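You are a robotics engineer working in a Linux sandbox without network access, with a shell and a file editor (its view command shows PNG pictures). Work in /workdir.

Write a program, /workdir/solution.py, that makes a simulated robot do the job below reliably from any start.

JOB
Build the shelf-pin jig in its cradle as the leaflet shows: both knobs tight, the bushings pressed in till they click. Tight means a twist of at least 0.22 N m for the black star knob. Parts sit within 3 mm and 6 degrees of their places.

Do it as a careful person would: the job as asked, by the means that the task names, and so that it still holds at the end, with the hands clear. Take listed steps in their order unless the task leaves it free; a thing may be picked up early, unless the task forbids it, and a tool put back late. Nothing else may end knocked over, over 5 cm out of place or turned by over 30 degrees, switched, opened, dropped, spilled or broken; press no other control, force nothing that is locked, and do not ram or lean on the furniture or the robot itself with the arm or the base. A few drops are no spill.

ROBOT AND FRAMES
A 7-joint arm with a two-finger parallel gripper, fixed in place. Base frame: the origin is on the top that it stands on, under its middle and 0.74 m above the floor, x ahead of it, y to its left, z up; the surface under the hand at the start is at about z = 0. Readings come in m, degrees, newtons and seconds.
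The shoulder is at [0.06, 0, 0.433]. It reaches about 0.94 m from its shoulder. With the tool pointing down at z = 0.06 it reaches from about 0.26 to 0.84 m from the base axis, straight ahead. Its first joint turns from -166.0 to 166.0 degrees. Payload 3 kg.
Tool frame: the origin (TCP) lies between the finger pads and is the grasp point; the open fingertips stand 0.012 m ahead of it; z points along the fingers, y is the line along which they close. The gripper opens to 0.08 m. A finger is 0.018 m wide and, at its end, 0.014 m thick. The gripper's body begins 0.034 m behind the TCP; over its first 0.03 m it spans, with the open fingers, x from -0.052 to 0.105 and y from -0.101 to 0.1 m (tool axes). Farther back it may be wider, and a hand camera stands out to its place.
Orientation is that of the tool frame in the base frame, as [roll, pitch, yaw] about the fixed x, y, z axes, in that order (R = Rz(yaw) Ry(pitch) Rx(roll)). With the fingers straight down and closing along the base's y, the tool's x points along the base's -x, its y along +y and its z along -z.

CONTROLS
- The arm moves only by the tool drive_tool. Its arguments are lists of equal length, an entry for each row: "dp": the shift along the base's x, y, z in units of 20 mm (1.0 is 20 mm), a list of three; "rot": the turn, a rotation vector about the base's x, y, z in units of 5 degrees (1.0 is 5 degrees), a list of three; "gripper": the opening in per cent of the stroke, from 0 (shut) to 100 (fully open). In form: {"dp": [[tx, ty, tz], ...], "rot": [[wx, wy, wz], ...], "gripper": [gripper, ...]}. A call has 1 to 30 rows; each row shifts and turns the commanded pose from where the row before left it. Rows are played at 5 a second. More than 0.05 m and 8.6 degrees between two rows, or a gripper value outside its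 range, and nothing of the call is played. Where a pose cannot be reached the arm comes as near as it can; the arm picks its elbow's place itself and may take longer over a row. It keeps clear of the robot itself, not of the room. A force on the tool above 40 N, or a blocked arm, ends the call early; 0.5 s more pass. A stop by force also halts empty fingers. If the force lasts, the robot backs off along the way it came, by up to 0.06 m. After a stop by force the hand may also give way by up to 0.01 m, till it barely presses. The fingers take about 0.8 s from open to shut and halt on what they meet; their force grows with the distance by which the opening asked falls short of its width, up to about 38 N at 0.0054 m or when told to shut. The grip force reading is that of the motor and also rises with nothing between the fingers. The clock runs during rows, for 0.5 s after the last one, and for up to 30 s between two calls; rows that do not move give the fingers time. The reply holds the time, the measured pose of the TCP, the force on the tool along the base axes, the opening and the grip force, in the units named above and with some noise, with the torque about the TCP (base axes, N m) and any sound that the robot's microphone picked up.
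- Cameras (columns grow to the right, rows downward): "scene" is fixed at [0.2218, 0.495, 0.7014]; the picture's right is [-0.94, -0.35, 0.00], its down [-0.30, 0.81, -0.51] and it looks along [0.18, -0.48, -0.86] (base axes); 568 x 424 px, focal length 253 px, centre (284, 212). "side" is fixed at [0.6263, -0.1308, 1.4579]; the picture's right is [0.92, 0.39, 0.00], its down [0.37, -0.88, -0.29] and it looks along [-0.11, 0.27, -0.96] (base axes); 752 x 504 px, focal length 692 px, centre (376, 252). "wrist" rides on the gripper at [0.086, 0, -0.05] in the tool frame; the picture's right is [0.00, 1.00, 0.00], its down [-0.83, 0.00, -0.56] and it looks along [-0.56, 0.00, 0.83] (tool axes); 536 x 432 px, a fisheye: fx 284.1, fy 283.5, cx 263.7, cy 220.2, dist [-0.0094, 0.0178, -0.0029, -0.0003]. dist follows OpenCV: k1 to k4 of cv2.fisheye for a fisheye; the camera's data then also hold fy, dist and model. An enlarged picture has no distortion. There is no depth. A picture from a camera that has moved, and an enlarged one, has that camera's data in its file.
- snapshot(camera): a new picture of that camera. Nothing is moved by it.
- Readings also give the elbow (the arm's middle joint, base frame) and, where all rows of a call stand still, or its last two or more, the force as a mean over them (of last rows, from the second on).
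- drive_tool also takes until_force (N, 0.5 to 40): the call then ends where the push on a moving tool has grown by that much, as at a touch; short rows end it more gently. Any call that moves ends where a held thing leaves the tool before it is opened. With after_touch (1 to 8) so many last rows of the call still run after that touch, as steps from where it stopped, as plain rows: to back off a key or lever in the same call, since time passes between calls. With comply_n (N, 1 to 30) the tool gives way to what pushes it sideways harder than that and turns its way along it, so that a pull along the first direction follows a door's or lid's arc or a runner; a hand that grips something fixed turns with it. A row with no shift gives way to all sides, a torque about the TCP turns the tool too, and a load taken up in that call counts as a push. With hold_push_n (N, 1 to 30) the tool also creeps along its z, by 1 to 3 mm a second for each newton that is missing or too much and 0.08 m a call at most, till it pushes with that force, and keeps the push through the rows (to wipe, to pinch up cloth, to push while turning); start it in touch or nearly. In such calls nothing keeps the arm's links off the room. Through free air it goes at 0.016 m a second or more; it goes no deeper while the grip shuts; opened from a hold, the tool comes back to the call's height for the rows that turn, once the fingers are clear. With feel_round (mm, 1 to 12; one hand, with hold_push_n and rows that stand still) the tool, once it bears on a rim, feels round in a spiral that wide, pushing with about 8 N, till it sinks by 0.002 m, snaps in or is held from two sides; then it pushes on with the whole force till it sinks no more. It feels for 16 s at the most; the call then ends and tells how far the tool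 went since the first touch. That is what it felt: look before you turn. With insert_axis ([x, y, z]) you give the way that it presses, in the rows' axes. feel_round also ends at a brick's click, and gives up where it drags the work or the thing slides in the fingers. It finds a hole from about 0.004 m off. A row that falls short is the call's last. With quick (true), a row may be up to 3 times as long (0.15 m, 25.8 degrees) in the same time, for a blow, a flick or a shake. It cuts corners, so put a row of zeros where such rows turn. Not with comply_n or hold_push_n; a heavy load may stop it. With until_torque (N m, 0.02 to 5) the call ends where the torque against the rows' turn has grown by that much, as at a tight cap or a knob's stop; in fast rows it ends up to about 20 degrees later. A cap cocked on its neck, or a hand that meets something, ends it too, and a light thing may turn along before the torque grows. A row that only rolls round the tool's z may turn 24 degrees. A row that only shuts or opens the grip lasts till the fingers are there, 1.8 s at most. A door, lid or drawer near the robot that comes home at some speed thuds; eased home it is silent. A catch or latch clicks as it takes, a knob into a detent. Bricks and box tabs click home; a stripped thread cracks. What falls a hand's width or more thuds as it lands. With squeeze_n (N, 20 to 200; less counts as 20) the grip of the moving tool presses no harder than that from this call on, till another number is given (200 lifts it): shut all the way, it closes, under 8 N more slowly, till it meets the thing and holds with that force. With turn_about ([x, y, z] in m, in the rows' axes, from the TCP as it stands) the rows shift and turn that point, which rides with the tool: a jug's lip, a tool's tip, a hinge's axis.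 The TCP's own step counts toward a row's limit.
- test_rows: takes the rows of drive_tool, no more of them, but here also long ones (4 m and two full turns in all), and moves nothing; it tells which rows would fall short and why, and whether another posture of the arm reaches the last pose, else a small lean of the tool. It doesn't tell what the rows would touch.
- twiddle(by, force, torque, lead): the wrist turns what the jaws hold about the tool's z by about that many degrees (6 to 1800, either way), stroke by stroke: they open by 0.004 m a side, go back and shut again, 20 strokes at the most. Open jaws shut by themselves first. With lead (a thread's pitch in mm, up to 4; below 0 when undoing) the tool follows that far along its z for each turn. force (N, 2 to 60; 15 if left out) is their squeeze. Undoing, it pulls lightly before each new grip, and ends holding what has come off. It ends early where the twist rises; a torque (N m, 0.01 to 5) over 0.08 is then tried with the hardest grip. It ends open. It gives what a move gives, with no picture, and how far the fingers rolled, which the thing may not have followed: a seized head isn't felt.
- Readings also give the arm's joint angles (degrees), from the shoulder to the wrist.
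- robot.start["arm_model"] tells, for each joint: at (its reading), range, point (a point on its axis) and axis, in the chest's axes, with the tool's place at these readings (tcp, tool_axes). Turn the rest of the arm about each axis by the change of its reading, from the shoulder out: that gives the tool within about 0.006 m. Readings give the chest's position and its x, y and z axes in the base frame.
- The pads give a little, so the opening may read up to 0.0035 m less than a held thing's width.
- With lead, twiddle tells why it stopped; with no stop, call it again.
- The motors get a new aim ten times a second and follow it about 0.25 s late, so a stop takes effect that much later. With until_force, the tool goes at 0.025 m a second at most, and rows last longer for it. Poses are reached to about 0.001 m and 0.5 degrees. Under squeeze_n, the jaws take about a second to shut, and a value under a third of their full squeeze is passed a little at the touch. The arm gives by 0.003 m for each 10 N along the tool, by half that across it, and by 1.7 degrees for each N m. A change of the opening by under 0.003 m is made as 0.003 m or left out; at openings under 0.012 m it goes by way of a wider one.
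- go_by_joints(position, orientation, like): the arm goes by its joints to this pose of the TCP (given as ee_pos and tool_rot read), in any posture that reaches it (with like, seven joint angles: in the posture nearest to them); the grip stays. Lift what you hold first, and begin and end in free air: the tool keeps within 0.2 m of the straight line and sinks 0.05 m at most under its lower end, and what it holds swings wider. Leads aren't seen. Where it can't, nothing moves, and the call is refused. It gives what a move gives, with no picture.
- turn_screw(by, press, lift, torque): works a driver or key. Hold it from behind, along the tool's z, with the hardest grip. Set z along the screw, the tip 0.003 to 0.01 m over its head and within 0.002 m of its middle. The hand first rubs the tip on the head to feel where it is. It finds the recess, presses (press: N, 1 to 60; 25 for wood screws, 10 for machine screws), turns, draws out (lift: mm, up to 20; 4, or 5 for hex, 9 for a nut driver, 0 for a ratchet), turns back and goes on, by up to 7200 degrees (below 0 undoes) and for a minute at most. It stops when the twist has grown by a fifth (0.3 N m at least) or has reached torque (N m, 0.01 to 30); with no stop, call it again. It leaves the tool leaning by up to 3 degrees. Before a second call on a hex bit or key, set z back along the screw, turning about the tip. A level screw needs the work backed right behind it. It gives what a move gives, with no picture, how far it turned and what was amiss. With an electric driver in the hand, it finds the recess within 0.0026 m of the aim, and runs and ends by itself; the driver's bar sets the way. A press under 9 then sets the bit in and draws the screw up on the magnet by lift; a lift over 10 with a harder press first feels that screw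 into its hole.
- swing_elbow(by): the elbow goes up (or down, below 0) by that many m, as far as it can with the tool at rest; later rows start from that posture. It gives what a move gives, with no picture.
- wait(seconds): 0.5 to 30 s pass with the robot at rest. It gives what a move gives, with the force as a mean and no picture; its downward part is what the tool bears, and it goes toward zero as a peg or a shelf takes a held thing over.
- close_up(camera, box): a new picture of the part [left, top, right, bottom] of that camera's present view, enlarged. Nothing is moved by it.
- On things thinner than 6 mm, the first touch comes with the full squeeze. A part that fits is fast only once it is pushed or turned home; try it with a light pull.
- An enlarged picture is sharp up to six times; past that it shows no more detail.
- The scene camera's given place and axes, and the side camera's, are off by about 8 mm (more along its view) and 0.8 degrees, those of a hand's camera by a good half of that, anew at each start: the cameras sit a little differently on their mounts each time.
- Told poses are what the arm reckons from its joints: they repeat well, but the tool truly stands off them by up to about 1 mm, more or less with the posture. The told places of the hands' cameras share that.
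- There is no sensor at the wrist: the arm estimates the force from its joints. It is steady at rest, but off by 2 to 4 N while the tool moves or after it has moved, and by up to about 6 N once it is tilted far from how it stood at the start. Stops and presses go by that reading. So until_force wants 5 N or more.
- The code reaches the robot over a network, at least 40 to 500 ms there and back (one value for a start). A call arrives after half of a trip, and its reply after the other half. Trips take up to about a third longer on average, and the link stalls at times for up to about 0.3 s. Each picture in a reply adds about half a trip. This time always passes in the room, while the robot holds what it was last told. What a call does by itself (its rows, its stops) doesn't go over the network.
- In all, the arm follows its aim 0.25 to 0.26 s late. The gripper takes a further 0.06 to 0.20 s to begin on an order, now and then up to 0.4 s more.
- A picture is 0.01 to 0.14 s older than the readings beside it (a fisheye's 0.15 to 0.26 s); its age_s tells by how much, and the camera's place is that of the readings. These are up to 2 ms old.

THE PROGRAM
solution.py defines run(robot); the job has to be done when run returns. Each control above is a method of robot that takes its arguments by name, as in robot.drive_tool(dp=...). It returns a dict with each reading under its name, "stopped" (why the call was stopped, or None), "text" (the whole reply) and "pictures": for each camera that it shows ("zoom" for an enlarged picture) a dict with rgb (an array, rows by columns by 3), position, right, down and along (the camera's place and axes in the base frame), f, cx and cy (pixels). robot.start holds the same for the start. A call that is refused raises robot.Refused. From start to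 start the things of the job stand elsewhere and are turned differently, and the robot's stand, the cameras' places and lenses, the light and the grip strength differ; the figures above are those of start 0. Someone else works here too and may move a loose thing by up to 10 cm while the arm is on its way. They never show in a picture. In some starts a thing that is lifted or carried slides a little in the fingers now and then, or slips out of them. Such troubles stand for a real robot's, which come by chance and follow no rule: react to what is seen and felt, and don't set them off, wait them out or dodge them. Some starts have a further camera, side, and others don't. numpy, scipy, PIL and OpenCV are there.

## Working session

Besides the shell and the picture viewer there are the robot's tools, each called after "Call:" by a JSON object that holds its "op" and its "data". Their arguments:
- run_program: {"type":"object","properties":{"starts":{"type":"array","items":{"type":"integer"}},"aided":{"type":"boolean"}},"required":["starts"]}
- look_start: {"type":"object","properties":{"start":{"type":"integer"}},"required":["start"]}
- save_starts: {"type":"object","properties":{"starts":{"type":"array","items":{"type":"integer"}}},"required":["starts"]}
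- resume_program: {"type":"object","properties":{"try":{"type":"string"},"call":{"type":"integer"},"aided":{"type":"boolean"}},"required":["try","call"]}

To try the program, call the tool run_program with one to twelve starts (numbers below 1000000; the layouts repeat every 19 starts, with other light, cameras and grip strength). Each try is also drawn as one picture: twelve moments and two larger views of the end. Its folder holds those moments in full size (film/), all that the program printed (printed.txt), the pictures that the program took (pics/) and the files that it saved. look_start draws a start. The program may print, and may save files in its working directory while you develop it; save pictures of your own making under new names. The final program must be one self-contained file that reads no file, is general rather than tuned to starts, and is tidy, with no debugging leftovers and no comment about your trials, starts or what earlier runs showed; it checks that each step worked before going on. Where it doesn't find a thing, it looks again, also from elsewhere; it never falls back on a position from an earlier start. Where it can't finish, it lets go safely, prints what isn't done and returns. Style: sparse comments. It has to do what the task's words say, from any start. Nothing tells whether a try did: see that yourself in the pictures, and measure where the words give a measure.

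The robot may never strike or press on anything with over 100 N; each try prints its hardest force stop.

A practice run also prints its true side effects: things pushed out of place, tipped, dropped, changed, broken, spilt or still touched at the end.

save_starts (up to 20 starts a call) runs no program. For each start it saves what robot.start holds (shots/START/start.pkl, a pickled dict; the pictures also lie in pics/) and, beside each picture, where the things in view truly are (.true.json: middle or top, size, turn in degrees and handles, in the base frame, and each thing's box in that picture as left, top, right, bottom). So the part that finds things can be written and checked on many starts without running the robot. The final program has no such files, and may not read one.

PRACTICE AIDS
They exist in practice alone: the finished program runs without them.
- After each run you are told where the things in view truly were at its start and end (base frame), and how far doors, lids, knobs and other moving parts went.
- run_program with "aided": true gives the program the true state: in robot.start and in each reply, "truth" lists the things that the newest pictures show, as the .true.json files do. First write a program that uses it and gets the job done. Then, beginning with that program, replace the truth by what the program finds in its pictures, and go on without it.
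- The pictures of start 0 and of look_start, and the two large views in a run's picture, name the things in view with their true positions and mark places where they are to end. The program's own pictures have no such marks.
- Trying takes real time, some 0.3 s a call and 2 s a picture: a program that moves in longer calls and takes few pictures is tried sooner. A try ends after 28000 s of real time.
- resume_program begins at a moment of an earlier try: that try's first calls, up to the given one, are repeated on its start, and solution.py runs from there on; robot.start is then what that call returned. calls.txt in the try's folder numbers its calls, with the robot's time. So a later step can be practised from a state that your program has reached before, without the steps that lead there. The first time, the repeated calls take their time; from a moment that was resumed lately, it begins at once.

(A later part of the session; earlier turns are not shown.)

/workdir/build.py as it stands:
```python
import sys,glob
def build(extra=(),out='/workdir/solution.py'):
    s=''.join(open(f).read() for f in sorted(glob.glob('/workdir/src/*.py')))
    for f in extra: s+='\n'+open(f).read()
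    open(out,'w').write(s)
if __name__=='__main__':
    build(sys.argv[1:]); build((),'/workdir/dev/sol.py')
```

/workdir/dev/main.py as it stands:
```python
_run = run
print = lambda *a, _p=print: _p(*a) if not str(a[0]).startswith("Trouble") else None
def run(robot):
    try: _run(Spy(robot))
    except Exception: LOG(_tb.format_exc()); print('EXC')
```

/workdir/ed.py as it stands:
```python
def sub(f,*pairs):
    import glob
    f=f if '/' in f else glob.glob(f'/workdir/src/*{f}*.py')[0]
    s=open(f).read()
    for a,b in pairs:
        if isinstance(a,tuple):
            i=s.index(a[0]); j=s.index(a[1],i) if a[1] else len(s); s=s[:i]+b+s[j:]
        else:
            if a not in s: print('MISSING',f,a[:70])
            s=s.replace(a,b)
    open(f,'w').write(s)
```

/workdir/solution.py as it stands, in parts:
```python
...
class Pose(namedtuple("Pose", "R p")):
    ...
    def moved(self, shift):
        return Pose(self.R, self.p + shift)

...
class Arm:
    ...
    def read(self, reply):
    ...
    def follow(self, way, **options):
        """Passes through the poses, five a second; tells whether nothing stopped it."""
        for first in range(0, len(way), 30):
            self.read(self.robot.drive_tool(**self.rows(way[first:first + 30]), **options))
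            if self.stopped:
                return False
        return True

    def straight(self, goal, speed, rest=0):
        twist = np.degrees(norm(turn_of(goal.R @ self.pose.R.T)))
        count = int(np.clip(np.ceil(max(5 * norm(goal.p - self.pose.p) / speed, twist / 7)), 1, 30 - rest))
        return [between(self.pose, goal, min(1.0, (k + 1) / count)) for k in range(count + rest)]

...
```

```bash
cd /workdir; wc -l src/*.py; cat src/h_handling.py
```

```text
   151 src/a_geometry.py
    85 src/b_arm_model.py
   287 src/c_vision.py
   245 src/d_shapes.py
   192 src/e_scene.py
   144 src/e_z_parts.py
   236 src/f_arm.py
   231 src/g_survey.py
   362 src/h_handling.py
   354 src/i_job.py
  2287 total
# ---------------------------------------------------------------- taking and putting

NUDGE = 18 * MM


def ready(load):
    """Whether a part is held so that it can be built in."""
    return angle(load.pose.axis, -UP) < (10 if isinstance(load.shape, Turned) else 4)


def squared(shape, held, width):
    """A part's pose in the tool's frame once the pads have closed on it to that width."""
    side, height = (held.axis, shape.grip_height) if isinstance(shape, Turned) else (held.R[:, 1], 0)

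    def misfit(aim):
        across = shape.points @ (swing(side, aim) @ held.R)[1]
        return abs(np.ptp(across) - width - 1.5 * MM) / MM + angle(side, aim) / 10

    axes = swing(side, min((side + 1e-6) * [[0, 1, 0], [1, 0, 1]], key=misfit)) @ held.R
    return Pose(axes, (held(UP * height) - axes[:, 2] * height) * [1, 0, 1])


def as_it_lies(pose):
    """A bar's pose with the side that is up counted as its top."""
    return min((pose.turned(about(0, roll)) for roll in range(0, 360, 90)), key=lambda turned: turned.tilt)


def fallen(shape, pose):
    return shape in (FENCE, PLATE) and pose.tilt > 45 and as_it_lies(pose).tilt < 3


def round_grasps(thing):
    """Ways (cost, tool pose) to take a small part; those that let it be set upright come first."""
    shape, pose = thing.shape, thing.pose
    point = pose(UP * shape.grip_height)
    first = bearing(pose.axis) if 10 < pose.tilt < 170 else pose.yaw
    for yaw, pitch in itertools.product(first + np.arange(0, 360, 9), (*either_way(12, 22), -29, 32, 40, 47, 52)):
        axes = tool_axes(yaw, pitch)
        held = axes.T @ pose.R
        if shape is PIN and abs(held[1, 2]) > 0.35:
            continue
        needed = np.degrees(np.arctan2(held[0, 2], -held[2, 2]))
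        reached = np.clip(needed, *shape.standing_pitches)
        cost = (abs(needed - reached) / (1 if shape is PIN else 3) + (abs(pitch) + abs(reached)) / 25
                + abs(held[1, 2]) * 25 + 3 * (not ready(Thing(shape, Pose(held, point)))))
        if shape is KNOB:
            cost += 0.5 * abs(np.sin(np.radians(5 * bearing(held[1]))))
        for rise, aside, across in itertools.product((0, 1.5, 3, 5, 6.5, 8), either_way(3), either_way(4.5)):
            x, y, z = np.array([aside, across, shape.grip_depth / MM]) - axes[2] * rise
            if abs(x) < 7.2 and -5 < z < 11.1:
                yield cost + rise / 4 + abs(aside) / 3 + abs(across), Pose(axes, point - axes @ [x, y, z] * MM)


def bar_grasps(thing):
    """Ways (cost, tool pose) to take the fence or the plate across its width."""
    shape, pose = thing.shape, as_it_lies(thing.pose)
    for yaw, along, pitch, lean, rise in itertools.product(
            (0, 180), either_way(12, 25, 40, 60), (*either_way(12, 25), 38), either_way(8, 12, 16, 21), (0, 2, -3, -6)):
        axes = pose.R @ tool_axes(yaw, pitch, lean)
        point = pose([along * MM, 0, shape.grip_height + rise * MM])
        loss = rise + shape.width / MM / 2 * np.tan(np.radians(abs(lean)))
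        cost = abs(along) / 12 + abs(pitch) / 8 + abs(lean) / 3 + 3 * bool(pitch or lean) + abs(loss) / 2
        if loss < 6.5:
            yield cost, Pose(axes, point - axes[:, 2] * shape.grip_depth)


def touches(thing):
    """Ways (cost, tool pose) to set the shut fingertips on top of a thing."""
    small, balls = isinstance(thing.shape, Turned), thing.balls
    for x, y in itertools.product(either_way(40, 75), either_way(18)):
        if x == y == 0 or not small and thing.shape.contains(np.array([x, y, 1]) * MM):
            point = thing.pose([x * MM, y * MM, 0])
            point[2] = balls[norm(balls[:, :2] - point[:2]) < 20 * MM, 2].max()
            for yaw, pitch in itertools.product(range(0, 360, 15), (0, -25, 20, 33, 45)):
                axes = tool_axes(yaw, pitch)
                for across in either_way(7) if small else [0]:
                    yield ((abs(x) + abs(y) + abs(pitch) + 3 * abs(across)) / 20,
                           Pose(axes, point - axes @ [-9 * np.sign(pitch), across, 12] * MM))


def rolling_ways(pose):
    """Ways for the tool that roll the fence, which lies on its side, up by a stud."""
    ground = level(*pose.p[:2], pose.p[2] - 11 * MM, bearing(pose.axis))
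    for y, pitch in itertools.product(FENCE.studs, (44, 36)):
        grasp = Pose(tool_axes(0, pitch), np.array([48, 0, 17]) * MM)
        yield [(ground @ level(-13 * MM, y * MM, 0)).turned(about(1, -roll)) @ grasp
               for roll in np.linspace(0, pitch + 35, 25)]


def tumbling_ways(pose):
    """Ways for the tool that stand the upturned plate on end and lay it down on its other face.

    On the way down, the plate pivots between the pads."""
    for yaw, pitch in itertools.product((0, 180), (40, 28)):
        ground, way = level(*pose.p, pose.yaw + yaw), []
        for rise in range(0, 181, 3):
            foot = np.array([np.interp(rise, [0, 90], [-138, 138]), 0, np.interp(rise, [90, 110], [2.5, 1])])
            axes = tool_axes(0, np.interp(rise, [0, 114, 170], [pitch, pitch - 114, 0]))
            way.append(ground @ Pose(axes, (foot + about(1, -rise) @ [262, 0, 0]) * MM - axes @ [-4 * MM, 0, 7 * MM]))
        yield way


class Handler:
    """Takes parts, puts them down, and brings them over their places."""

    def __init__(self, arm, lookout):
        self.arm, self.lookout, self.scene = arm, lookout, arm.scene
        self.setbacks, self.nudges_left, self.dice = 0, 2, np.random.default_rng(0)

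    def whim(self):
        """A cost that varies the choices once a step keeps failing."""
        return self.dice.random() * max(0, self.setbacks - 1)

    def approach(self, options, body, ignore=(), height=0.065):
        """Goes to hover over the best of the options (cost, tool pose), and returns that pose."""
        arm, scene = self.arm, self.scene

        def hover(tool):
            return tool.moved((UP if arm.load else -tool.axis) * height)

        def surcharge(tool):
            balls = placed(body, tool)
            if scene.clearance(balls, ignore, 2 * MM) < 0.8 * MM or np.min(balls[:, 2] - balls[:, 3]) < 0.8 * MM:
                return None
            joints = arm.posture(tool)
            if joints is None or arm.posture(hover(tool), joints, 1) is None:
                return None
            gap = arm.least_gap(body, [hover(tool), tool], ignore) / MM
            return None if gap < 0.8 else 6 / gap + strain(joints) / 2 + abs(joints - arm.joints).max() / 200

        for tool in itertools.islice(cheapest([(cost + self.whim(), tool) for cost, tool in options], surcharge), 12):
            if (arm.travel(hover(tool), arm.posture(hover(tool), arm.posture(tool), 1))
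                    and arm.can_follow(arm.straight(tool, 0.2))):
                return tool
        raise NoRoom("there is no room for the hand")

    def reach_round(self, thing):
        """Brings the open fingers round the part."""
        arm, shape = self.arm, thing.shape
        small = isinstance(shape, Turned)
        arm.withdraw()
        arm.grip(shape.width + (12 if small and thing.pose.tilt < 10 else 16) * MM)
        tool = self.approach((round_grasps if small else bar_grasps)(thing), hand(arm.opening, shape.width), [thing])
        LOG("grasp", thing, "tool", tool, arm.joints)
        grasp = thing.pose.inverse() @ tool
        if not self.scene.hides(arm.pose(arm.eye.mount.p), thing.pose.p[None] + UP * 4 * MM, [thing])[0]:
            self.last_look(thing)
        self.close_in(thing.pose @ grasp)

    def last_look(self, thing):
        arm = self.arm
        arm.stay()
        view = arm.close_up(thing.pose.p, 35 * MM) if isinstance(thing.shape, Turned) else arm.snapshot()
        found = fit(thing.shape, thing.pose, [view], [4, 2, 1], [3, 3, 0.3, 0, 0, 1])
        LOG("last look", found)
        if found.score < 0.36:
            self.lookout.notice(arm.snapshot())
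            raise Trouble(f"the {thing.shape.name} is not where it was")
        thing.pose = found.pose

    def close_in(self, tool):
        arm = self.arm
        if arm.move(tool.moved(-20 * MM * tool.axis), 0.025, rest=0, until_force=9):
            arm.move(tool, 0.012, until_force=7)
        if norm(arm.pose.p - tool.p) > 3 * MM:
            raise Trouble("the fingers did not get round the part")

    def take(self, thing):
        """Picks the part up; where the hand has no room, it only makes some."""
        arm, shape = self.arm, thing.shape
        try:
            self.reach_round(thing)
        except NoRoom:
            self.make_room(thing)
            return
        opening = arm.opening
        held = arm.pose.inverse() @ thing.pose
        arm.grip(0)
        LOG("gripped", arm.width / MM, held)
        if not EMPTY < arm.width < shape.width + 8 * MM:
            arm.grip(opening)
            raise Trouble(f"the fingers missed the {shape.name}")
        self.scene.forget(thing)
        arm.load = Thing(shape, squared(shape, held, arm.width))
        arm.withdraw()
        self.check_hold()

    def check_hold(self):
        """Sees how the part lies in the fingers now."""
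        arm, shape = self.arm, self.arm.load.shape
        arm.stay()
        small = isinstance(shape, Turned)
        view = arm.close_up(arm.pose(UP * 8 * MM), 28 * MM) if small else arm.snapshot()
        view.told = arm.eye.told_mount
        before, guesses = arm.load.pose, []

        def weighed(found):
            pushed_in = max(0, (before.p - found.pose.p)[2] / MM - 2)
            return Fit(found.pose, found.score - angle(found.pose.axis, before.axis) / 300 - pushed_in / 30)

        for pitch, slide in itertools.product(either_way(6, 13, 25) if small else either_way(4), (0, 4, 8)):
            start = Pose(about(1, pitch), UP * slide * MM) @ before
            slack = [2, 1, 2, 1, 4, 8] if small else [2, 0.2, 2, 0.7, 4, 0]
            guesses.append(weighed(fit(shape, start, [view], [4, 2, 1], slack, view_slack=0)))
        slack = [1, 1, 1, 0.25, 4, 4] if small else [1, 0.2, 1, 0.25, 4, 0]
        found = weighed(fit(shape, best_of(guesses).pose, [view], [1, 0.7, 0.5], slack, view_slack=0))
        LOG("in hand", found, found.pose.axis, arm.width / MM)
        if found.score > 0.3:
            arm.load.pose = found.pose

    def release(self, by=10 * MM):
        """Opens the fingers; the part is part of the scene again."""
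        arm = self.arm
        thing = self.scene.add(arm.load.shape, arm.pose @ arm.load.pose)
        arm.load = None
        arm.grip(arm.width + by)
        return thing

    def stance(self):
        """The tool's pose over the origin that sets the held part down most nearly upright."""
        load, body, options = self.arm.load, hand(self.arm.width, self.arm.width + 12 * MM), []
        for pitch, lean in itertools.product(range(-42, 63), range(-21, 22, 3)):
            tool = Pose(tool_axes(0, pitch, lean), np.zeros(3))
            part_low, hand_low = (np.min(balls[:, :3] @ tool.R[2] - balls[:, 3]) for balls in (load.balls, body))
            fall = max(0, part_low - hand_low + 1.5 * MM)
            part = tool @ load.pose if isinstance(load.shape, Turned) else as_it_lies(tool @ load.pose)
            cost = part.tilt / 3 + fall / MM / 2 + abs(pitch) / 60 + abs(lean) / 10
            options.append((cost, tool.lifted(fall - part_low)))
        return by_cost(options)[0][1]

    def awkwardness(self, spot, ignore=()):
        """How far a place on the table is from easy reach, and how crowded."""
        free = self.scene.clearance(np.array([[*spot[:2], 0.01, 0], [*spot[:2], 0.15, 0.08]]), ignore, 0.13)
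        return 8 * abs(norm(spot) - 0.52) + 200 * max(0, norm(spot) - 0.75) - 50 * free

    def make_room(self, thing):
        """Slides a holder that hems the part in a little aside; else draws the part to a handier place."""
        scene, point = self.scene, thing.pose.p
        for holder in scene.beside(point, [BUSHING_HOLDER], 35 * MM) if self.nudges_left else ():
            with contextlib.suppress(NoRoom):
                self.drag(holder, NUDGE, 15, lambda step: -200 * holder.shape.distance(holder.pose.local(point - step)))
                self.nudges_left -= 1
                return
        self.drag(thing, 35 * MM, 8, lambda step: self.awkwardness(point + step, [thing, *scene.all(REST)]))

    def drag(self, thing, length, push, drawback):
        """Slides the thing under the shut fingertips, the free way with the least drawback."""
        arm, scene, body = self.arm, self.scene, hand(0)

        def hindrance(step):
            swept = np.concatenate([thing.balls + [*step[:2] * share, 4 * MM, 0] for share in (0.3, 0.6, 1)])
            return drawback(step) - scene.clearance(swept, [thing], 2 * MM) / MM

        def gap(tool):
            return scene.clearance(placed(body, tool), [thing], 3 * MM) / MM

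        def free_shifts(tool):
            return [(cost, shift) for cost, shift in shifts if cost < shifts[0][0] + 1 and gap(tool.moved(shift)) > 2]

        shifts = by_cost((hindrance(shift), shift) for shift in length * heading(np.arange(0, 360, 15)))
        options = [(cost + 5 * extra - gap(tool.moved(shift).lifted(-8 * MM)), tool)
                   for cost, tool in touches(thing) for extra, shift in free_shifts(tool)[:1]]
        arm.grip(0)
        tool = self.approach(options, body, [thing])
        shift = free_shifts(tool)[0][1]
        LOG("drag", thing, shift / MM, tool, arm.joints)
        arm.move(tool.moved(-8 * MM * tool.axis), 0.025, until_force=9)
        arm.move(tool.moved(8 * MM * tool.axis), 0.003, until_force=6)
        arm.follow([arm.pose] * 2 + arm.straight(arm.pose.moved(shift), 0.012), hold_push_n=push, insert_axis=[0, 0, -1])
        thing.pose = thing.pose.moved(shift / 2)

    def park(self):
        """Sets the held part down on a free, handy piece of the table."""
        arm, scene, stance = self.arm, self.scene, self.stance()
        body = np.r_[hand(arm.width, arm.width + 12 * MM), placed(arm.load.balls, Pose(np.eye(3), stance.R[2] * MM))]
        options = []
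        for spot in self.lookout.spots(0.1) * [1, 1, 0]:
            cost = self.awkwardness(spot)
            for yaw in range(0, 360, 30) if 0.33 < norm(spot) < 0.72 and cost < -1 else ():
                tool = level(*spot, yaw) @ stance
                part = placed(arm.load.balls, tool)
                if scene.on_table(part[:, :3], 0.04).all():
                    options.append((cost + 2 * norm(spot - arm.pose.p) - 200 * scene.clearance(part), tool))
        if fallen(arm.load.shape, stance @ arm.load.pose):
            roomy = ((cost, tool) for cost, tool in by_cost(options)[:1200:3]
                     if any(self.turning_ways(Thing(arm.load.shape, tool @ arm.load.pose), 14 * MM)))
            options = list(itertools.islice(roomy, 6)) or options
        tool = self.approach(options, body)
        LOG("park", tool, tool @ arm.load.pose)
        arm.stay()
        self.lookout.notice(arm.snapshot())
        if scene.clearance(placed(body, tool)) < 3 * MM:
            raise Trouble("the place for setting down is taken")
        arm.move(tool.lifted(0.04), rest=0)
        if arm.move(tool.lifted(8 * MM), 0.02, rest=0, until_force=8):
            arm.move(tool.lifted(-1 * MM), 0.006, until_force=6)
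        thing = self.release(12 * MM)
        arm.withdraw()
        return thing

    def turning_ways(self, thing, gap=6 * MM):
        """Yields the clear ways that turn the fallen fence or plate right side up, each with its first posture."""
        body = hand(thing.shape.turning_width, thing.shape.turning_width + 16 * MM)
        for way in (rolling_ways if thing.shape is FENCE else tumbling_ways)(thing.pose):
            way = [way[0].moved(-0.06 * way[0].axis), *way]
            if all(self.scene.clearance(placed(body, tool), [thing]) > gap for tool in way):
                joints = self.arm.posture_along(way)
                if joints is not None:
                    yield way, joints

    def turn_up(self, thing):
        """Turns the fallen part where it lies; tells whether there was room."""
        arm, width = self.arm, thing.shape.turning_width
        arm.withdraw()
        arm.grip(width + 16 * MM)
        for (hover, grasp, *way), joints in self.turning_ways(thing):
            if arm.travel(hover, joints) and arm.can_follow([grasp, *way]):
                LOG("turn up", grasp, arm.joints)
                self.close_in(grasp)
                arm.grip(0)
                LOG("gripped", arm.width / MM)
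                if abs(arm.width - width) < 4 * MM:
                    arm.follow(way)
                arm.grip(width + 16 * MM)
                return True
        return False

    def choose(self, shape):
        """A part of that shape, freshly looked at."""
        if not isinstance(shape, Turned):
            return self.lookout.locate(shape)[0]

        def promise(thing):
            return (-4 * thing.chance(shape) - 3 * self.scene.on_plate(thing) + (thing.pose.tilt > 10)
                    + norm(thing.pose.p - self.arm.pose.p) + self.whim())

        for _ in range(12):
            if not self.lookout.candidates(shape):
                self.lookout.search(shape)
            point = min(self.lookout.candidates(shape), key=promise).pose.p
            self.lookout.inspect(point)
            near = [thing for thing in self.lookout.candidates(shape)
                    if not thing.guesses and norm(thing.pose.p - point) < 0.06]
            if near:
                return min(near, key=promise)
        raise Trouble(f"no {shape.name} was found")

    def fetch(self, shape):
        """Ends holding such a part, ready to be built in."""
        arm = self.arm
        for _ in range(6):
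            if arm.load and not (arm.load.shape is shape and ready(arm.load)):
                self.park()
            if not arm.load:
                thing = self.choose(shape)
                if not (fallen(shape, thing.pose) and self.turn_up(thing)):
                    self.take(thing)
            if arm.load and ready(arm.load):
                return
        raise Trouble(f"the {shape.name} could not be set upright")
```

```bash
cd /workdir; cat src/i_job.py; cat final.py; cat dev/sum.sh
```

```text
# ---------------------------------------------------------------- the job

JIG = Board("jig", 292, 76, 80)
FENCE_SEAT = (0, 18.85, 25)
PLATE_SEAT = (0, -18, 19)
WASHER_HEIGHT, KNOB_HEIGHT, BUSHING_HEIGHT, PIN_HEIGHT, CLICK_TRAVEL = 28, 42, 7, 11, 2
THREAD_LENGTH, THREAD_PITCH = 8.5 * MM, 1.25 * MM
LOBE, KNOB_STROKE, KNOB_SWEEP = 72, 180, 216
TWIST_LIMIT, PRESS_FORCE = 0.6, 33
KNOB_GRASP = Pose(about(2, 90) @ about(0, 180), np.array([0, -1.2, 7]) * MM).inverse()


def knob_grasps(knob):
    return [knob.pose.turned(about(2, spin)) @ KNOB_GRASP.turned(about(2, side))
            for spin in range(0, 360, LOBE) for side in (0, 180)]


def sighted(shape, seat, views, above=0.0):
    """The pose of such a part that the views show in the seat, or up to so far above it; else None."""
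    if shape is PIN:  # On its red ring it has few edges, but it is red from the hole to its top.
        axis = seat(np.outer(np.arange(-5, 18), UP) * MM)
        red = [colours(view.sample(view.project(axis)[None]))["red"].mean() for view in views if view.shows(axis).all()]
        LOG("red", red)
        return seat if min(red, default=0) > 0.85 else None
    pose, score = best_of(
        fit(shape, seat @ level(0, 0, rise, spin), views, [3, 1.5, 1], [0.3, 0.3, 3, 0.5, 0.5, 6], view_slack=0.2 * MM)
        for spin in shape.spins for rise in np.arange(0, above + MM, 4 * MM))
    off = seat.local(pose.p)
    LOG("seen in", off / MM, pose.tilt, score)
    return pose if score > 0.45 and norm(off[:2]) < 2.5 * MM and -4 * MM < off[2] < above + 2.5 * MM else None


class Job:
    def __init__(self, robot):
        self.scene = Scene()
        self.arm = Arm(robot, self.scene)
        self.lookout = Lookout(self.arm)
        self.handler = Handler(self.arm, self.lookout)
        self.brought = False

    def steps(self):
        step = functools.partial
        steps = [("finding the parts", self.lookout.survey), ("fence", self.set_fence), ("guide plate", self.set_plate)]
        steps += [(f"washer {k}", step(self.set_washer, x)) for k, x in enumerate(FENCE.studs, 1)]
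        steps += [(f"knob {k}", step(self.set_knob, x)) for k, x in enumerate(FENCE.studs, 1)]
        for k, hole in enumerate(PLATE.bushing_holes, 1):
            steps += [(f"bushing {k}", step(self.set_bushing, hole)), (f"click {k}", step(self.press_bushing, hole))]
        return steps + [("index pin", self.set_pin)]

    def attempt(self, step, times=10):
        self.brought = False
        for self.handler.setbacks in range(times):
            try:
                self.look_for_dropped()
                if self.handler.setbacks in (2, 5, 8):
                    self.put_down()
                step()
                return True
            except (Trouble, self.arm.robot.Refused) as trouble:
                LOG("TROUBLE", trouble)
                print(f"Trouble: {trouble}.")
        return False

    def look_for_dropped(self):
        dropped, self.arm.dropped = self.arm.dropped, None
        if dropped:
            self.arm.grip(dropped.shape.width + 12 * MM)
            if isinstance(dropped.shape, Turned):
                self.lookout.inspect(dropped.pose.p)

    def build(self):
        steps = self.steps()
        while steps and self.attempt(steps[0][1]):
            LOG("DONE", steps[0][0])
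            steps.pop(0)
        if not self.attempt(self.put_down, 3):
            self.attempt(self.let_go, 1)
        self.attempt(self.stand_clear, 3)
        print("Not done: " + ", ".join(name for name, _ in steps) + "." if steps else "The jig is built.")

    def put_down(self):
        if self.arm.load:
            self.handler.park()

    def let_go(self):
        """Lowers the held part onto whatever is under it."""
        arm = self.arm
        for _ in range(20):
            if not arm.load or not arm.move(arm.pose.lifted(-0.03), 0.01, rest=0, until_force=7):
                break
        if arm.load:
            self.handler.release()

    def stand_clear(self):
        arm = self.arm
        arm.withdraw()
        for joints in arm.overhead(arm.joints, (0.3, 0.42)):
            if arm.travel(forward(joints)[0], joints):
                return

    def seat_on(self, base, x, y, z):
        return self.scene.all(base)[0].pose @ level(x * MM, y * MM, z * MM)

    def clear_cradle(self):
        """Takes away the small parts that the jig would meet, cover or put out of the hand's reach."""
        site, body = Scene(), hand(40 * MM)
        jig = site.add(JIG, self.lookout.cradle.pose)

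        def hemmed_in(thing):
            return self.handler.setbacks < 3 and all(
                site.clearance(placed(body, Pose(tool_axes(yaw, pitch), thing.pose.p))) < 3 * MM
                for pitch in (0, 22, 40) for yaw in range(0, 360, 10))

        def in_the_way():
            return [thing for thing in self.scene.strays()
                    if JIG.contains(jig.pose.local(thing.balls[:, :3])).any() or hemmed_in(thing)]

        for _ in range(8):
            if not in_the_way():
                return
            self.put_down()
            self.lookout.inspect(in_the_way()[0].pose.p)
            for thing in [thing for thing in in_the_way() if not thing.guesses][:1]:
                self.handler.take(thing)
                self.put_down()
        raise Trouble("the cradle could not be cleared")

    def stroke_cost(self, tool):
        """How much a stroke of screwing from this pose would be hampered."""
        joints = self.arm.posture(tool)
        if joints is None:
            return 0
        swept = [placed(PALM, tool.turned(about(2, roll))) for roll in range(0, KNOB_SWEEP, 12)]
        return (max(0, joints[6] + KNOB_SWEEP + 10 - JOINT_HIGH[6]) / 4
                + max(0, 8 - self.scene.clearance(np.concatenate(swept)) / MM))

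    def headroom(self, seat):
        """How far over its seat the held part has to stop, so that the fingers stay clear."""
        arm = self.arm
        fingers = placed(hand(arm.width, arm.width + 8 * MM), arm.load.pose.inverse())
        touchable = self.scene.all(PLATE) if arm.load.shape is PIN else ()  # Let go early, the pin may bounce out.
        for rise in np.arange(-2, 9, 0.5) * MM:
            if self.scene.clearance(placed(fingers, seat.lifted(rise)), touchable, 3 * MM) >= 2 * MM:
                break
        return rise

    def bring(self, seat, yaws, height):
        """Brings the held part over its seat; returns the seat, turned as the part will go in."""
        arm, options = self.arm, []
        for turned in (seat.turned(about(2, yaw)) for yaw in yaws):
            tool = turned.lifted(9 * MM) @ arm.load.pose.inverse()
            options.append((self.stroke_cost(tool) if arm.load.shape is KNOB else self.headroom(turned) / MM / 3, tool))
        tool = self.handler.approach(options, hand(arm.width, arm.width + 8 * MM), height=height)
        self.brought = True
        LOG("bring", tool, arm.joints)
        return Pose((tool @ arm.load.pose).R, seat.p)

    def aim(self, pose, speed, **options):
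        """Moves the held part to the pose."""
        return self.arm.move(pose @ self.arm.load.pose.inverse(), speed, **options)

    def check_ready(self):
        self.handler.check_hold()
        if not ready(self.arm.load):
            raise Trouble(f"the {self.arm.load.shape.name} has turned in the fingers")

    def lower(self, seat, entry):
        """Lets the held part down; where it lands on a rim, entry above its seat, it feels its way in."""
        arm, end = self.arm, seat.lifted(self.headroom(seat))

        def stuck():
            off = arm.carried()[0].pose.p - seat.p
            return off[2] > max(entry - 4 * MM, end.p[2] - seat.p[2] + 2 * MM) or norm(off[:2]) > 5 * MM

        self.aim(seat.lifted(entry + 4 * MM), 0.03)
        if self.aim(end.lifted(3 * MM), 0.01, rest=0, until_force=7):
            self.aim(end, 0.004, until_force=7)
        for spiral in (3, 5):
            if stuck():
                arm.stay(2, hold_push_n=8, feel_round=spiral, insert_axis=[0, 0, -1])
                LOG("  felt", (arm.carried()[0].pose.p - seat.p) / MM)
        LOG("  lowered", (arm.carried()[0].pose.p - seat.p) / MM)
        if stuck():
            raise Trouble(f"the {arm.load.shape.name} did not go in")

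    def set_bar(self, shape, seat, yaws, entry):
        self.handler.fetch(shape)
        turned = self.bring(seat, yaws, 0.06)
        self.aim(turned.lifted(entry + 25 * MM), 0.08)
        self.check_ready()
        self.lower(turned, entry)
        self.handler.release(14 * MM)
        thing, views = self.lookout.locate(shape)
        off = turned.inverse() @ thing.pose
        LOG("seated", off)
        if norm(off.p) > 3.5 * MM or off.tilt > 3 or min(angle(off.R[:, 0], heading(yaw)) for yaw in yaws) > 1.5:
            raise Trouble(f"the {shape.name} does not sit right")
        thing.pose = fit(shape, seat, views, [3, 1.5, 1], [2, 2, 0, 0, 0, 1], view_slack=0.3 * MM).pose
        LOG("  level", seat.inverse() @ thing.pose)
        thing.fitted = True

    def set_fence(self):
        self.clear_cradle()
        self.set_bar(FENCE, self.seat_on(CRADLE, *FENCE_SEAT), (0, 180), 11 * MM)

    def set_plate(self):
        self.clear_cradle()
        self.set_bar(PLATE, self.seat_on(FENCE, *PLATE_SEAT), (0,), 27 * MM)

    def line_up(self, shape, base, seat, entry):
        """Holds such a part just over its seat on the base; returns the seat as seen from there."""
        arm, base = self.arm, self.scene.all(base)[0]
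        self.handler.fetch(shape)
        seat = self.bring(seat, range(0, 360, 15), 0.065)
        mouth = seat.p + UP * (entry + shape.bounds[0, 2])
        arm.stay()
        views = [arm.close_up(mouth, 25 * MM)]
        self.aim(seat.lifted(entry + 16 * MM), 0.08, rest=2)
        views.append(arm.close_up(mouth, 25 * MM))
        self.check_ready()
        others = [thing for thing in self.scene.things if thing.fitted and thing is not base] + arm.carried()
        found = best_of(fit(base.shape, base.pose, views, reaches, [2, 2, 0.3, 0, 0, 0], view_slack=0, behind=others)
                        for reaches in ([3, 1.5, 0.7], [7, 3, 1.5, 0.7]))
        LOG("target", (found.pose.p - base.pose.p) / MM, found.score)
        if found.score < 0.25:
            raise Trouble(f"the {base.shape.name} has left its place")
        return seat.moved(found.pose.p - base.pose.p)

    def confirm(self, shape, seat, above=0.0):
        """Looks whether such a part is in the seat, from where the hand is, then from elsewhere; returns it."""
        arm = self.arm
        arm.withdraw()
        arm.stay()
        near = shape is not PIN and norm(arm.pose.p - seat.p) < 0.15 and arm.preview(arm.pose).shows(seat.p)
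        pose = (near and sighted(shape, seat, [arm.close_up(seat.p, 32 * MM)], above)
                or sighted(shape, seat, self.lookout.inspect(seat.p), above))
        for thing in self.scene.strays():
            if pose and norm((thing.pose.p - pose.p)[:2]) < 10 * MM:
                self.scene.forget(thing)
        return pose and self.scene.add(shape, pose)

    def left_in(self, shape, seat, above=0.0):
        """The part that a setback has left in the seat, if any."""
        return self.brought and not self.arm.load and self.confirm(shape, seat, above)

    def set_small(self, shape, base, place, entry):
        seat, self.arm.clicks = self.seat_on(base, *place), 0
        thing = self.left_in(shape, seat)
        if not thing:
            seat = self.line_up(shape, base, seat, entry)
            self.lower(seat, entry)
            self.handler.release(8 * MM)
            thing = self.confirm(shape, seat)
        if not thing:
            raise Trouble(f"the {shape.name} does not sit right")
        thing.fitted = True

    def set_washer(self, x):
        self.set_small(WASHER, FENCE, (x, 0, WASHER_HEIGHT), 15 * MM)

    def set_bushing(self, hole):
        self.set_small(BUSHING, PLATE, (*hole, BUSHING_HEIGHT), 10 * MM)

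    def set_pin(self):
        self.set_small(PIN, PLATE, (*PLATE.pin_hole, PIN_HEIGHT), 13 * MM)

    def stroke(self, knob, tool, degrees, push=0.0):
        """Turns the gripped knob by one stroke and lets go; tells whether its twist stopped the arm."""
        arm, grasp = self.arm, knob.pose.inverse() @ tool

        def screwed(roll):
            return knob.pose @ level(0, 0, -roll / 360 * THREAD_PITCH, -roll)

        before = arm.twist
        arm.follow([screwed(roll).lifted(-push * ramp(roll, 0, 48)) @ grasp for roll in range(6, degrees + 1, 6)],
                   until_torque=TWIST_LIMIT)
        roll, stalled = (tool.yaw - arm.pose.yaw + 10) % 360 - 10, "torque" in arm.stopped
        LOG("  stroke", roll, before, arm.twist, arm.width / MM, arm.joints[6], stalled)
        knob.pose = screwed(roll)
        arm.grip(KNOB.width + 12 * MM)
        return stalled

    def start_knob(self, seat):
        """Sets a knob on the stud and turns it into the thread."""
        arm = self.arm
        seat = self.line_up(KNOB, FENCE, seat, THREAD_LENGTH)
        self.aim(seat.lifted(THREAD_LENGTH + 5 * MM), 0.03)
        self.aim(seat, 0.006, until_force=6)
        LOG("  landed", (arm.carried()[0].pose.p - seat.p) / MM)
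        if arm.carried()[0].pose.p[2] > seat.p[2] + THREAD_LENGTH + 0.8 * MM:
            arm.stay(2, hold_push_n=6, feel_round=2, insert_axis=[0, 0, -1])
            LOG("  felt", (arm.carried()[0].pose.p - seat.p) / MM)
        knob, arm.load = self.scene.add(KNOB, Pose(seat.R, arm.carried()[0].pose.p)), None
        self.stroke(knob, arm.pose, KNOB_STROKE, 1.5 * MM)
        return self.confirm(KNOB, seat, THREAD_LENGTH)

    def screw_down(self, knob, seat):
        """Turns the knob stroke by stroke; tells whether it withstood the hardest grip twice running."""
        arm, firm = self.arm, 0
        arm.grip(KNOB.width + 12 * MM)
        options = [(self.stroke_cost(tool), tool) for tool in knob_grasps(knob)]
        tool = first = self.handler.approach(options, hand(arm.width), [knob])
        self.handler.close_in(tool)
        for _ in range(20):
            arm.grip(0)
            if arm.width < 0.8 * KNOB.width:
                break
            stalled = self.stroke(knob, tool, LOBE // 2 if firm else KNOB_STROKE)
            knob.pose = knob.pose.lifted(max(0, seat.p[2] - knob.pose.p[2]))
            seen = sighted(KNOB, knob.pose, [arm.close_up(knob.pose.p, 28 * MM)], 2 * MM) or knob.pose
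            lag = (seen.yaw - knob.pose.yaw + LOBE / 2) % LOBE - LOBE / 2
            LOG("  lag", lag, (knob.pose.p - seat.p)[2] / MM)
            knob.pose = knob.pose.turned(about(2, lag))
            firm = firm + 1 if stalled or abs(lag) > LOBE / 4 else 0
            if firm == 2:
                return True
            tool = min(knob_grasps(knob), key=lambda grasp: (first.yaw - grasp.yaw + 5) % 360)
            back = (tool.yaw - arm.pose.yaw + 60) % 360 - 60
            arm.follow([tool.turned(about(2, roll)) for roll in np.linspace(back, 0, int(abs(back) / 8) + 2)[1:]])
        arm.grip(KNOB.width + 12 * MM)
        return False

    def set_knob(self, x):
        seat = self.seat_on(FENCE, x, 0, KNOB_HEIGHT)
        knob = self.left_in(KNOB, seat, THREAD_LENGTH) or self.start_knob(seat)
        if not knob:
            raise Trouble("the knob did not catch on its stud")
        knob.pose = level(*knob.pose.p, knob.pose.yaw)
        knob = self.screw_down(knob, seat) and self.confirm(KNOB, seat)
        if not knob:
            raise Trouble("the knob is not down and tight")
        knob.fitted = True

    def press_bushing(self, hole):
        """Presses the newest bushing home with the shut fingertips."""
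        arm, bushing = self.arm, [thing for thing in self.scene.all(BUSHING) if thing.fitted][-1]
        home = self.seat_on(PLATE, *hole, BUSHING_HEIGHT - CLICK_TRAVEL).p[2]
        touch = np.r_[bushing.pose.p[:2], home + BUSHING.bounds[1, 2] + FINGER[:, 2].max()]
        arm.withdraw()
        arm.grip(0)
        yaws = bearing(-arm.pose.R[:, 0]) + np.arange(0, 360, 15)
        tool = self.handler.approach([(0, Pose(tool_axes(yaw), touch)) for yaw in yaws], hand(0), [bushing], 0.05)
        arm.move(tool.lifted(7 * MM), 0.06)
        arm.move(tool.lifted(-15 * MM), 0.005, until_force=PRESS_FORCE)
        proud = arm.pose.p[2] - touch[2]
        arm.withdraw()
        LOG("pressed", proud / MM, arm.clicks)
        if not (arm.clicks or self.handler.setbacks > 1 and proud < 1.5 * MM):
            raise Trouble("the bushing did not click")


def run(robot):
    Job(robot).build()
import re,glob,ast,collections
s=''.join(open(f).read() for f in sorted(glob.glob('/workdir/src/*.py')))
s='\n'.join(l for l in s.split('\n') if not re.match(r'\s*(LOG\(|self\.twist = |before = arm\.twist)',l))
s=re.sub(r'\n+(# -{20,})',r'\n\n\n\1',s).rstrip()+'\n'
t=ast.parse(s)
open('/workdir/solution.py','w').write(s)
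for k,l in enumerate(s.split('\n'),1):
    if len(l)>120: print('LONG',k,len(l),l.strip())
use=collections.Counter(n.id if isinstance(n,ast.Name) else n.attr for n in ast.walk(t) if isinstance(n,(ast.Name,ast.Attribute)) and isinstance(n.ctx,ast.Load))
for n in ast.walk(t):
    if isinstance(n,(ast.FunctionDef,ast.ClassDef)) and not use[n.name] and not n.name.startswith('__'): print('UNUSED',n.name)
    if isinstance(n,(ast.Name,ast.Attribute)) and isinstance(n.ctx,ast.Store):
        a=n.id if isinstance(n,ast.Name) else n.attr
        if not use[a] and a!='_': print('UNUSED',a,n.lineno)
    if isinstance(n,ast.FunctionDef):
        L={m.id for m in ast.walk(n) if isinstance(m,ast.Name) and isinstance(m.ctx,ast.Load)}
        S={m.id for m in ast.walk(n) if isinstance(m,ast.Name) and isinstance(m.ctx,ast.Store)}|{a.arg for a in n.args.args}
        if S-L-{'_','self'}: print('LOCAL',n.name,S-L-{'_','self'})
print(len(s.split('\n')),'lines')
#!/bin/bash
# sum.sh runprefix : short summary of each try
for d in /workdir/runs/$1*; do echo "== $(basename $d) $(grep -c DONE $d/log.txt) done"; grep -h "TROUBLE\|Error\|REFUSED\|felt\|passed its limit\|blocked\|thud\|crack" $d/log.txt | cut -c1-${2:-150} | uniq -f3 | head -${3:-12}; done
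```

```bash
cd /workdir; python3 - <<'E'
from ed import sub
sub('h_handling',("""        arm.follow([arm.pose] * 2 + arm.straight(arm.pose.moved(shift), 0.012), hold_push_n=push, insert_axis=[0, 0, -1])
""","""        way = [arm.pose] * 2 + arm.straight(arm.pose.moved(shift), 0.012)
        arm.follow(way, hold_push_n=push, insert_axis=[0, 0, -1])
"""))
E
python3 final.py; python3 build.py dev/log.py dev/main.py; python3 -c "import ast;ast.parse(open('solution.py').read())"; python3 -c "print([ (s,s%19) for s in (3994,4089,4032,4108,4127,4146,3006)])"
```

```text
UNUSED run
LOCAL edges {'camera'}
LOCAL hides {'camera'}
LOCAL matches {'score'}
2254 lines
[(3994, 4), (4089, 4), (4032, 4), (4108, 4), (4127, 4), (4146, 4), (3006, 4)]
```

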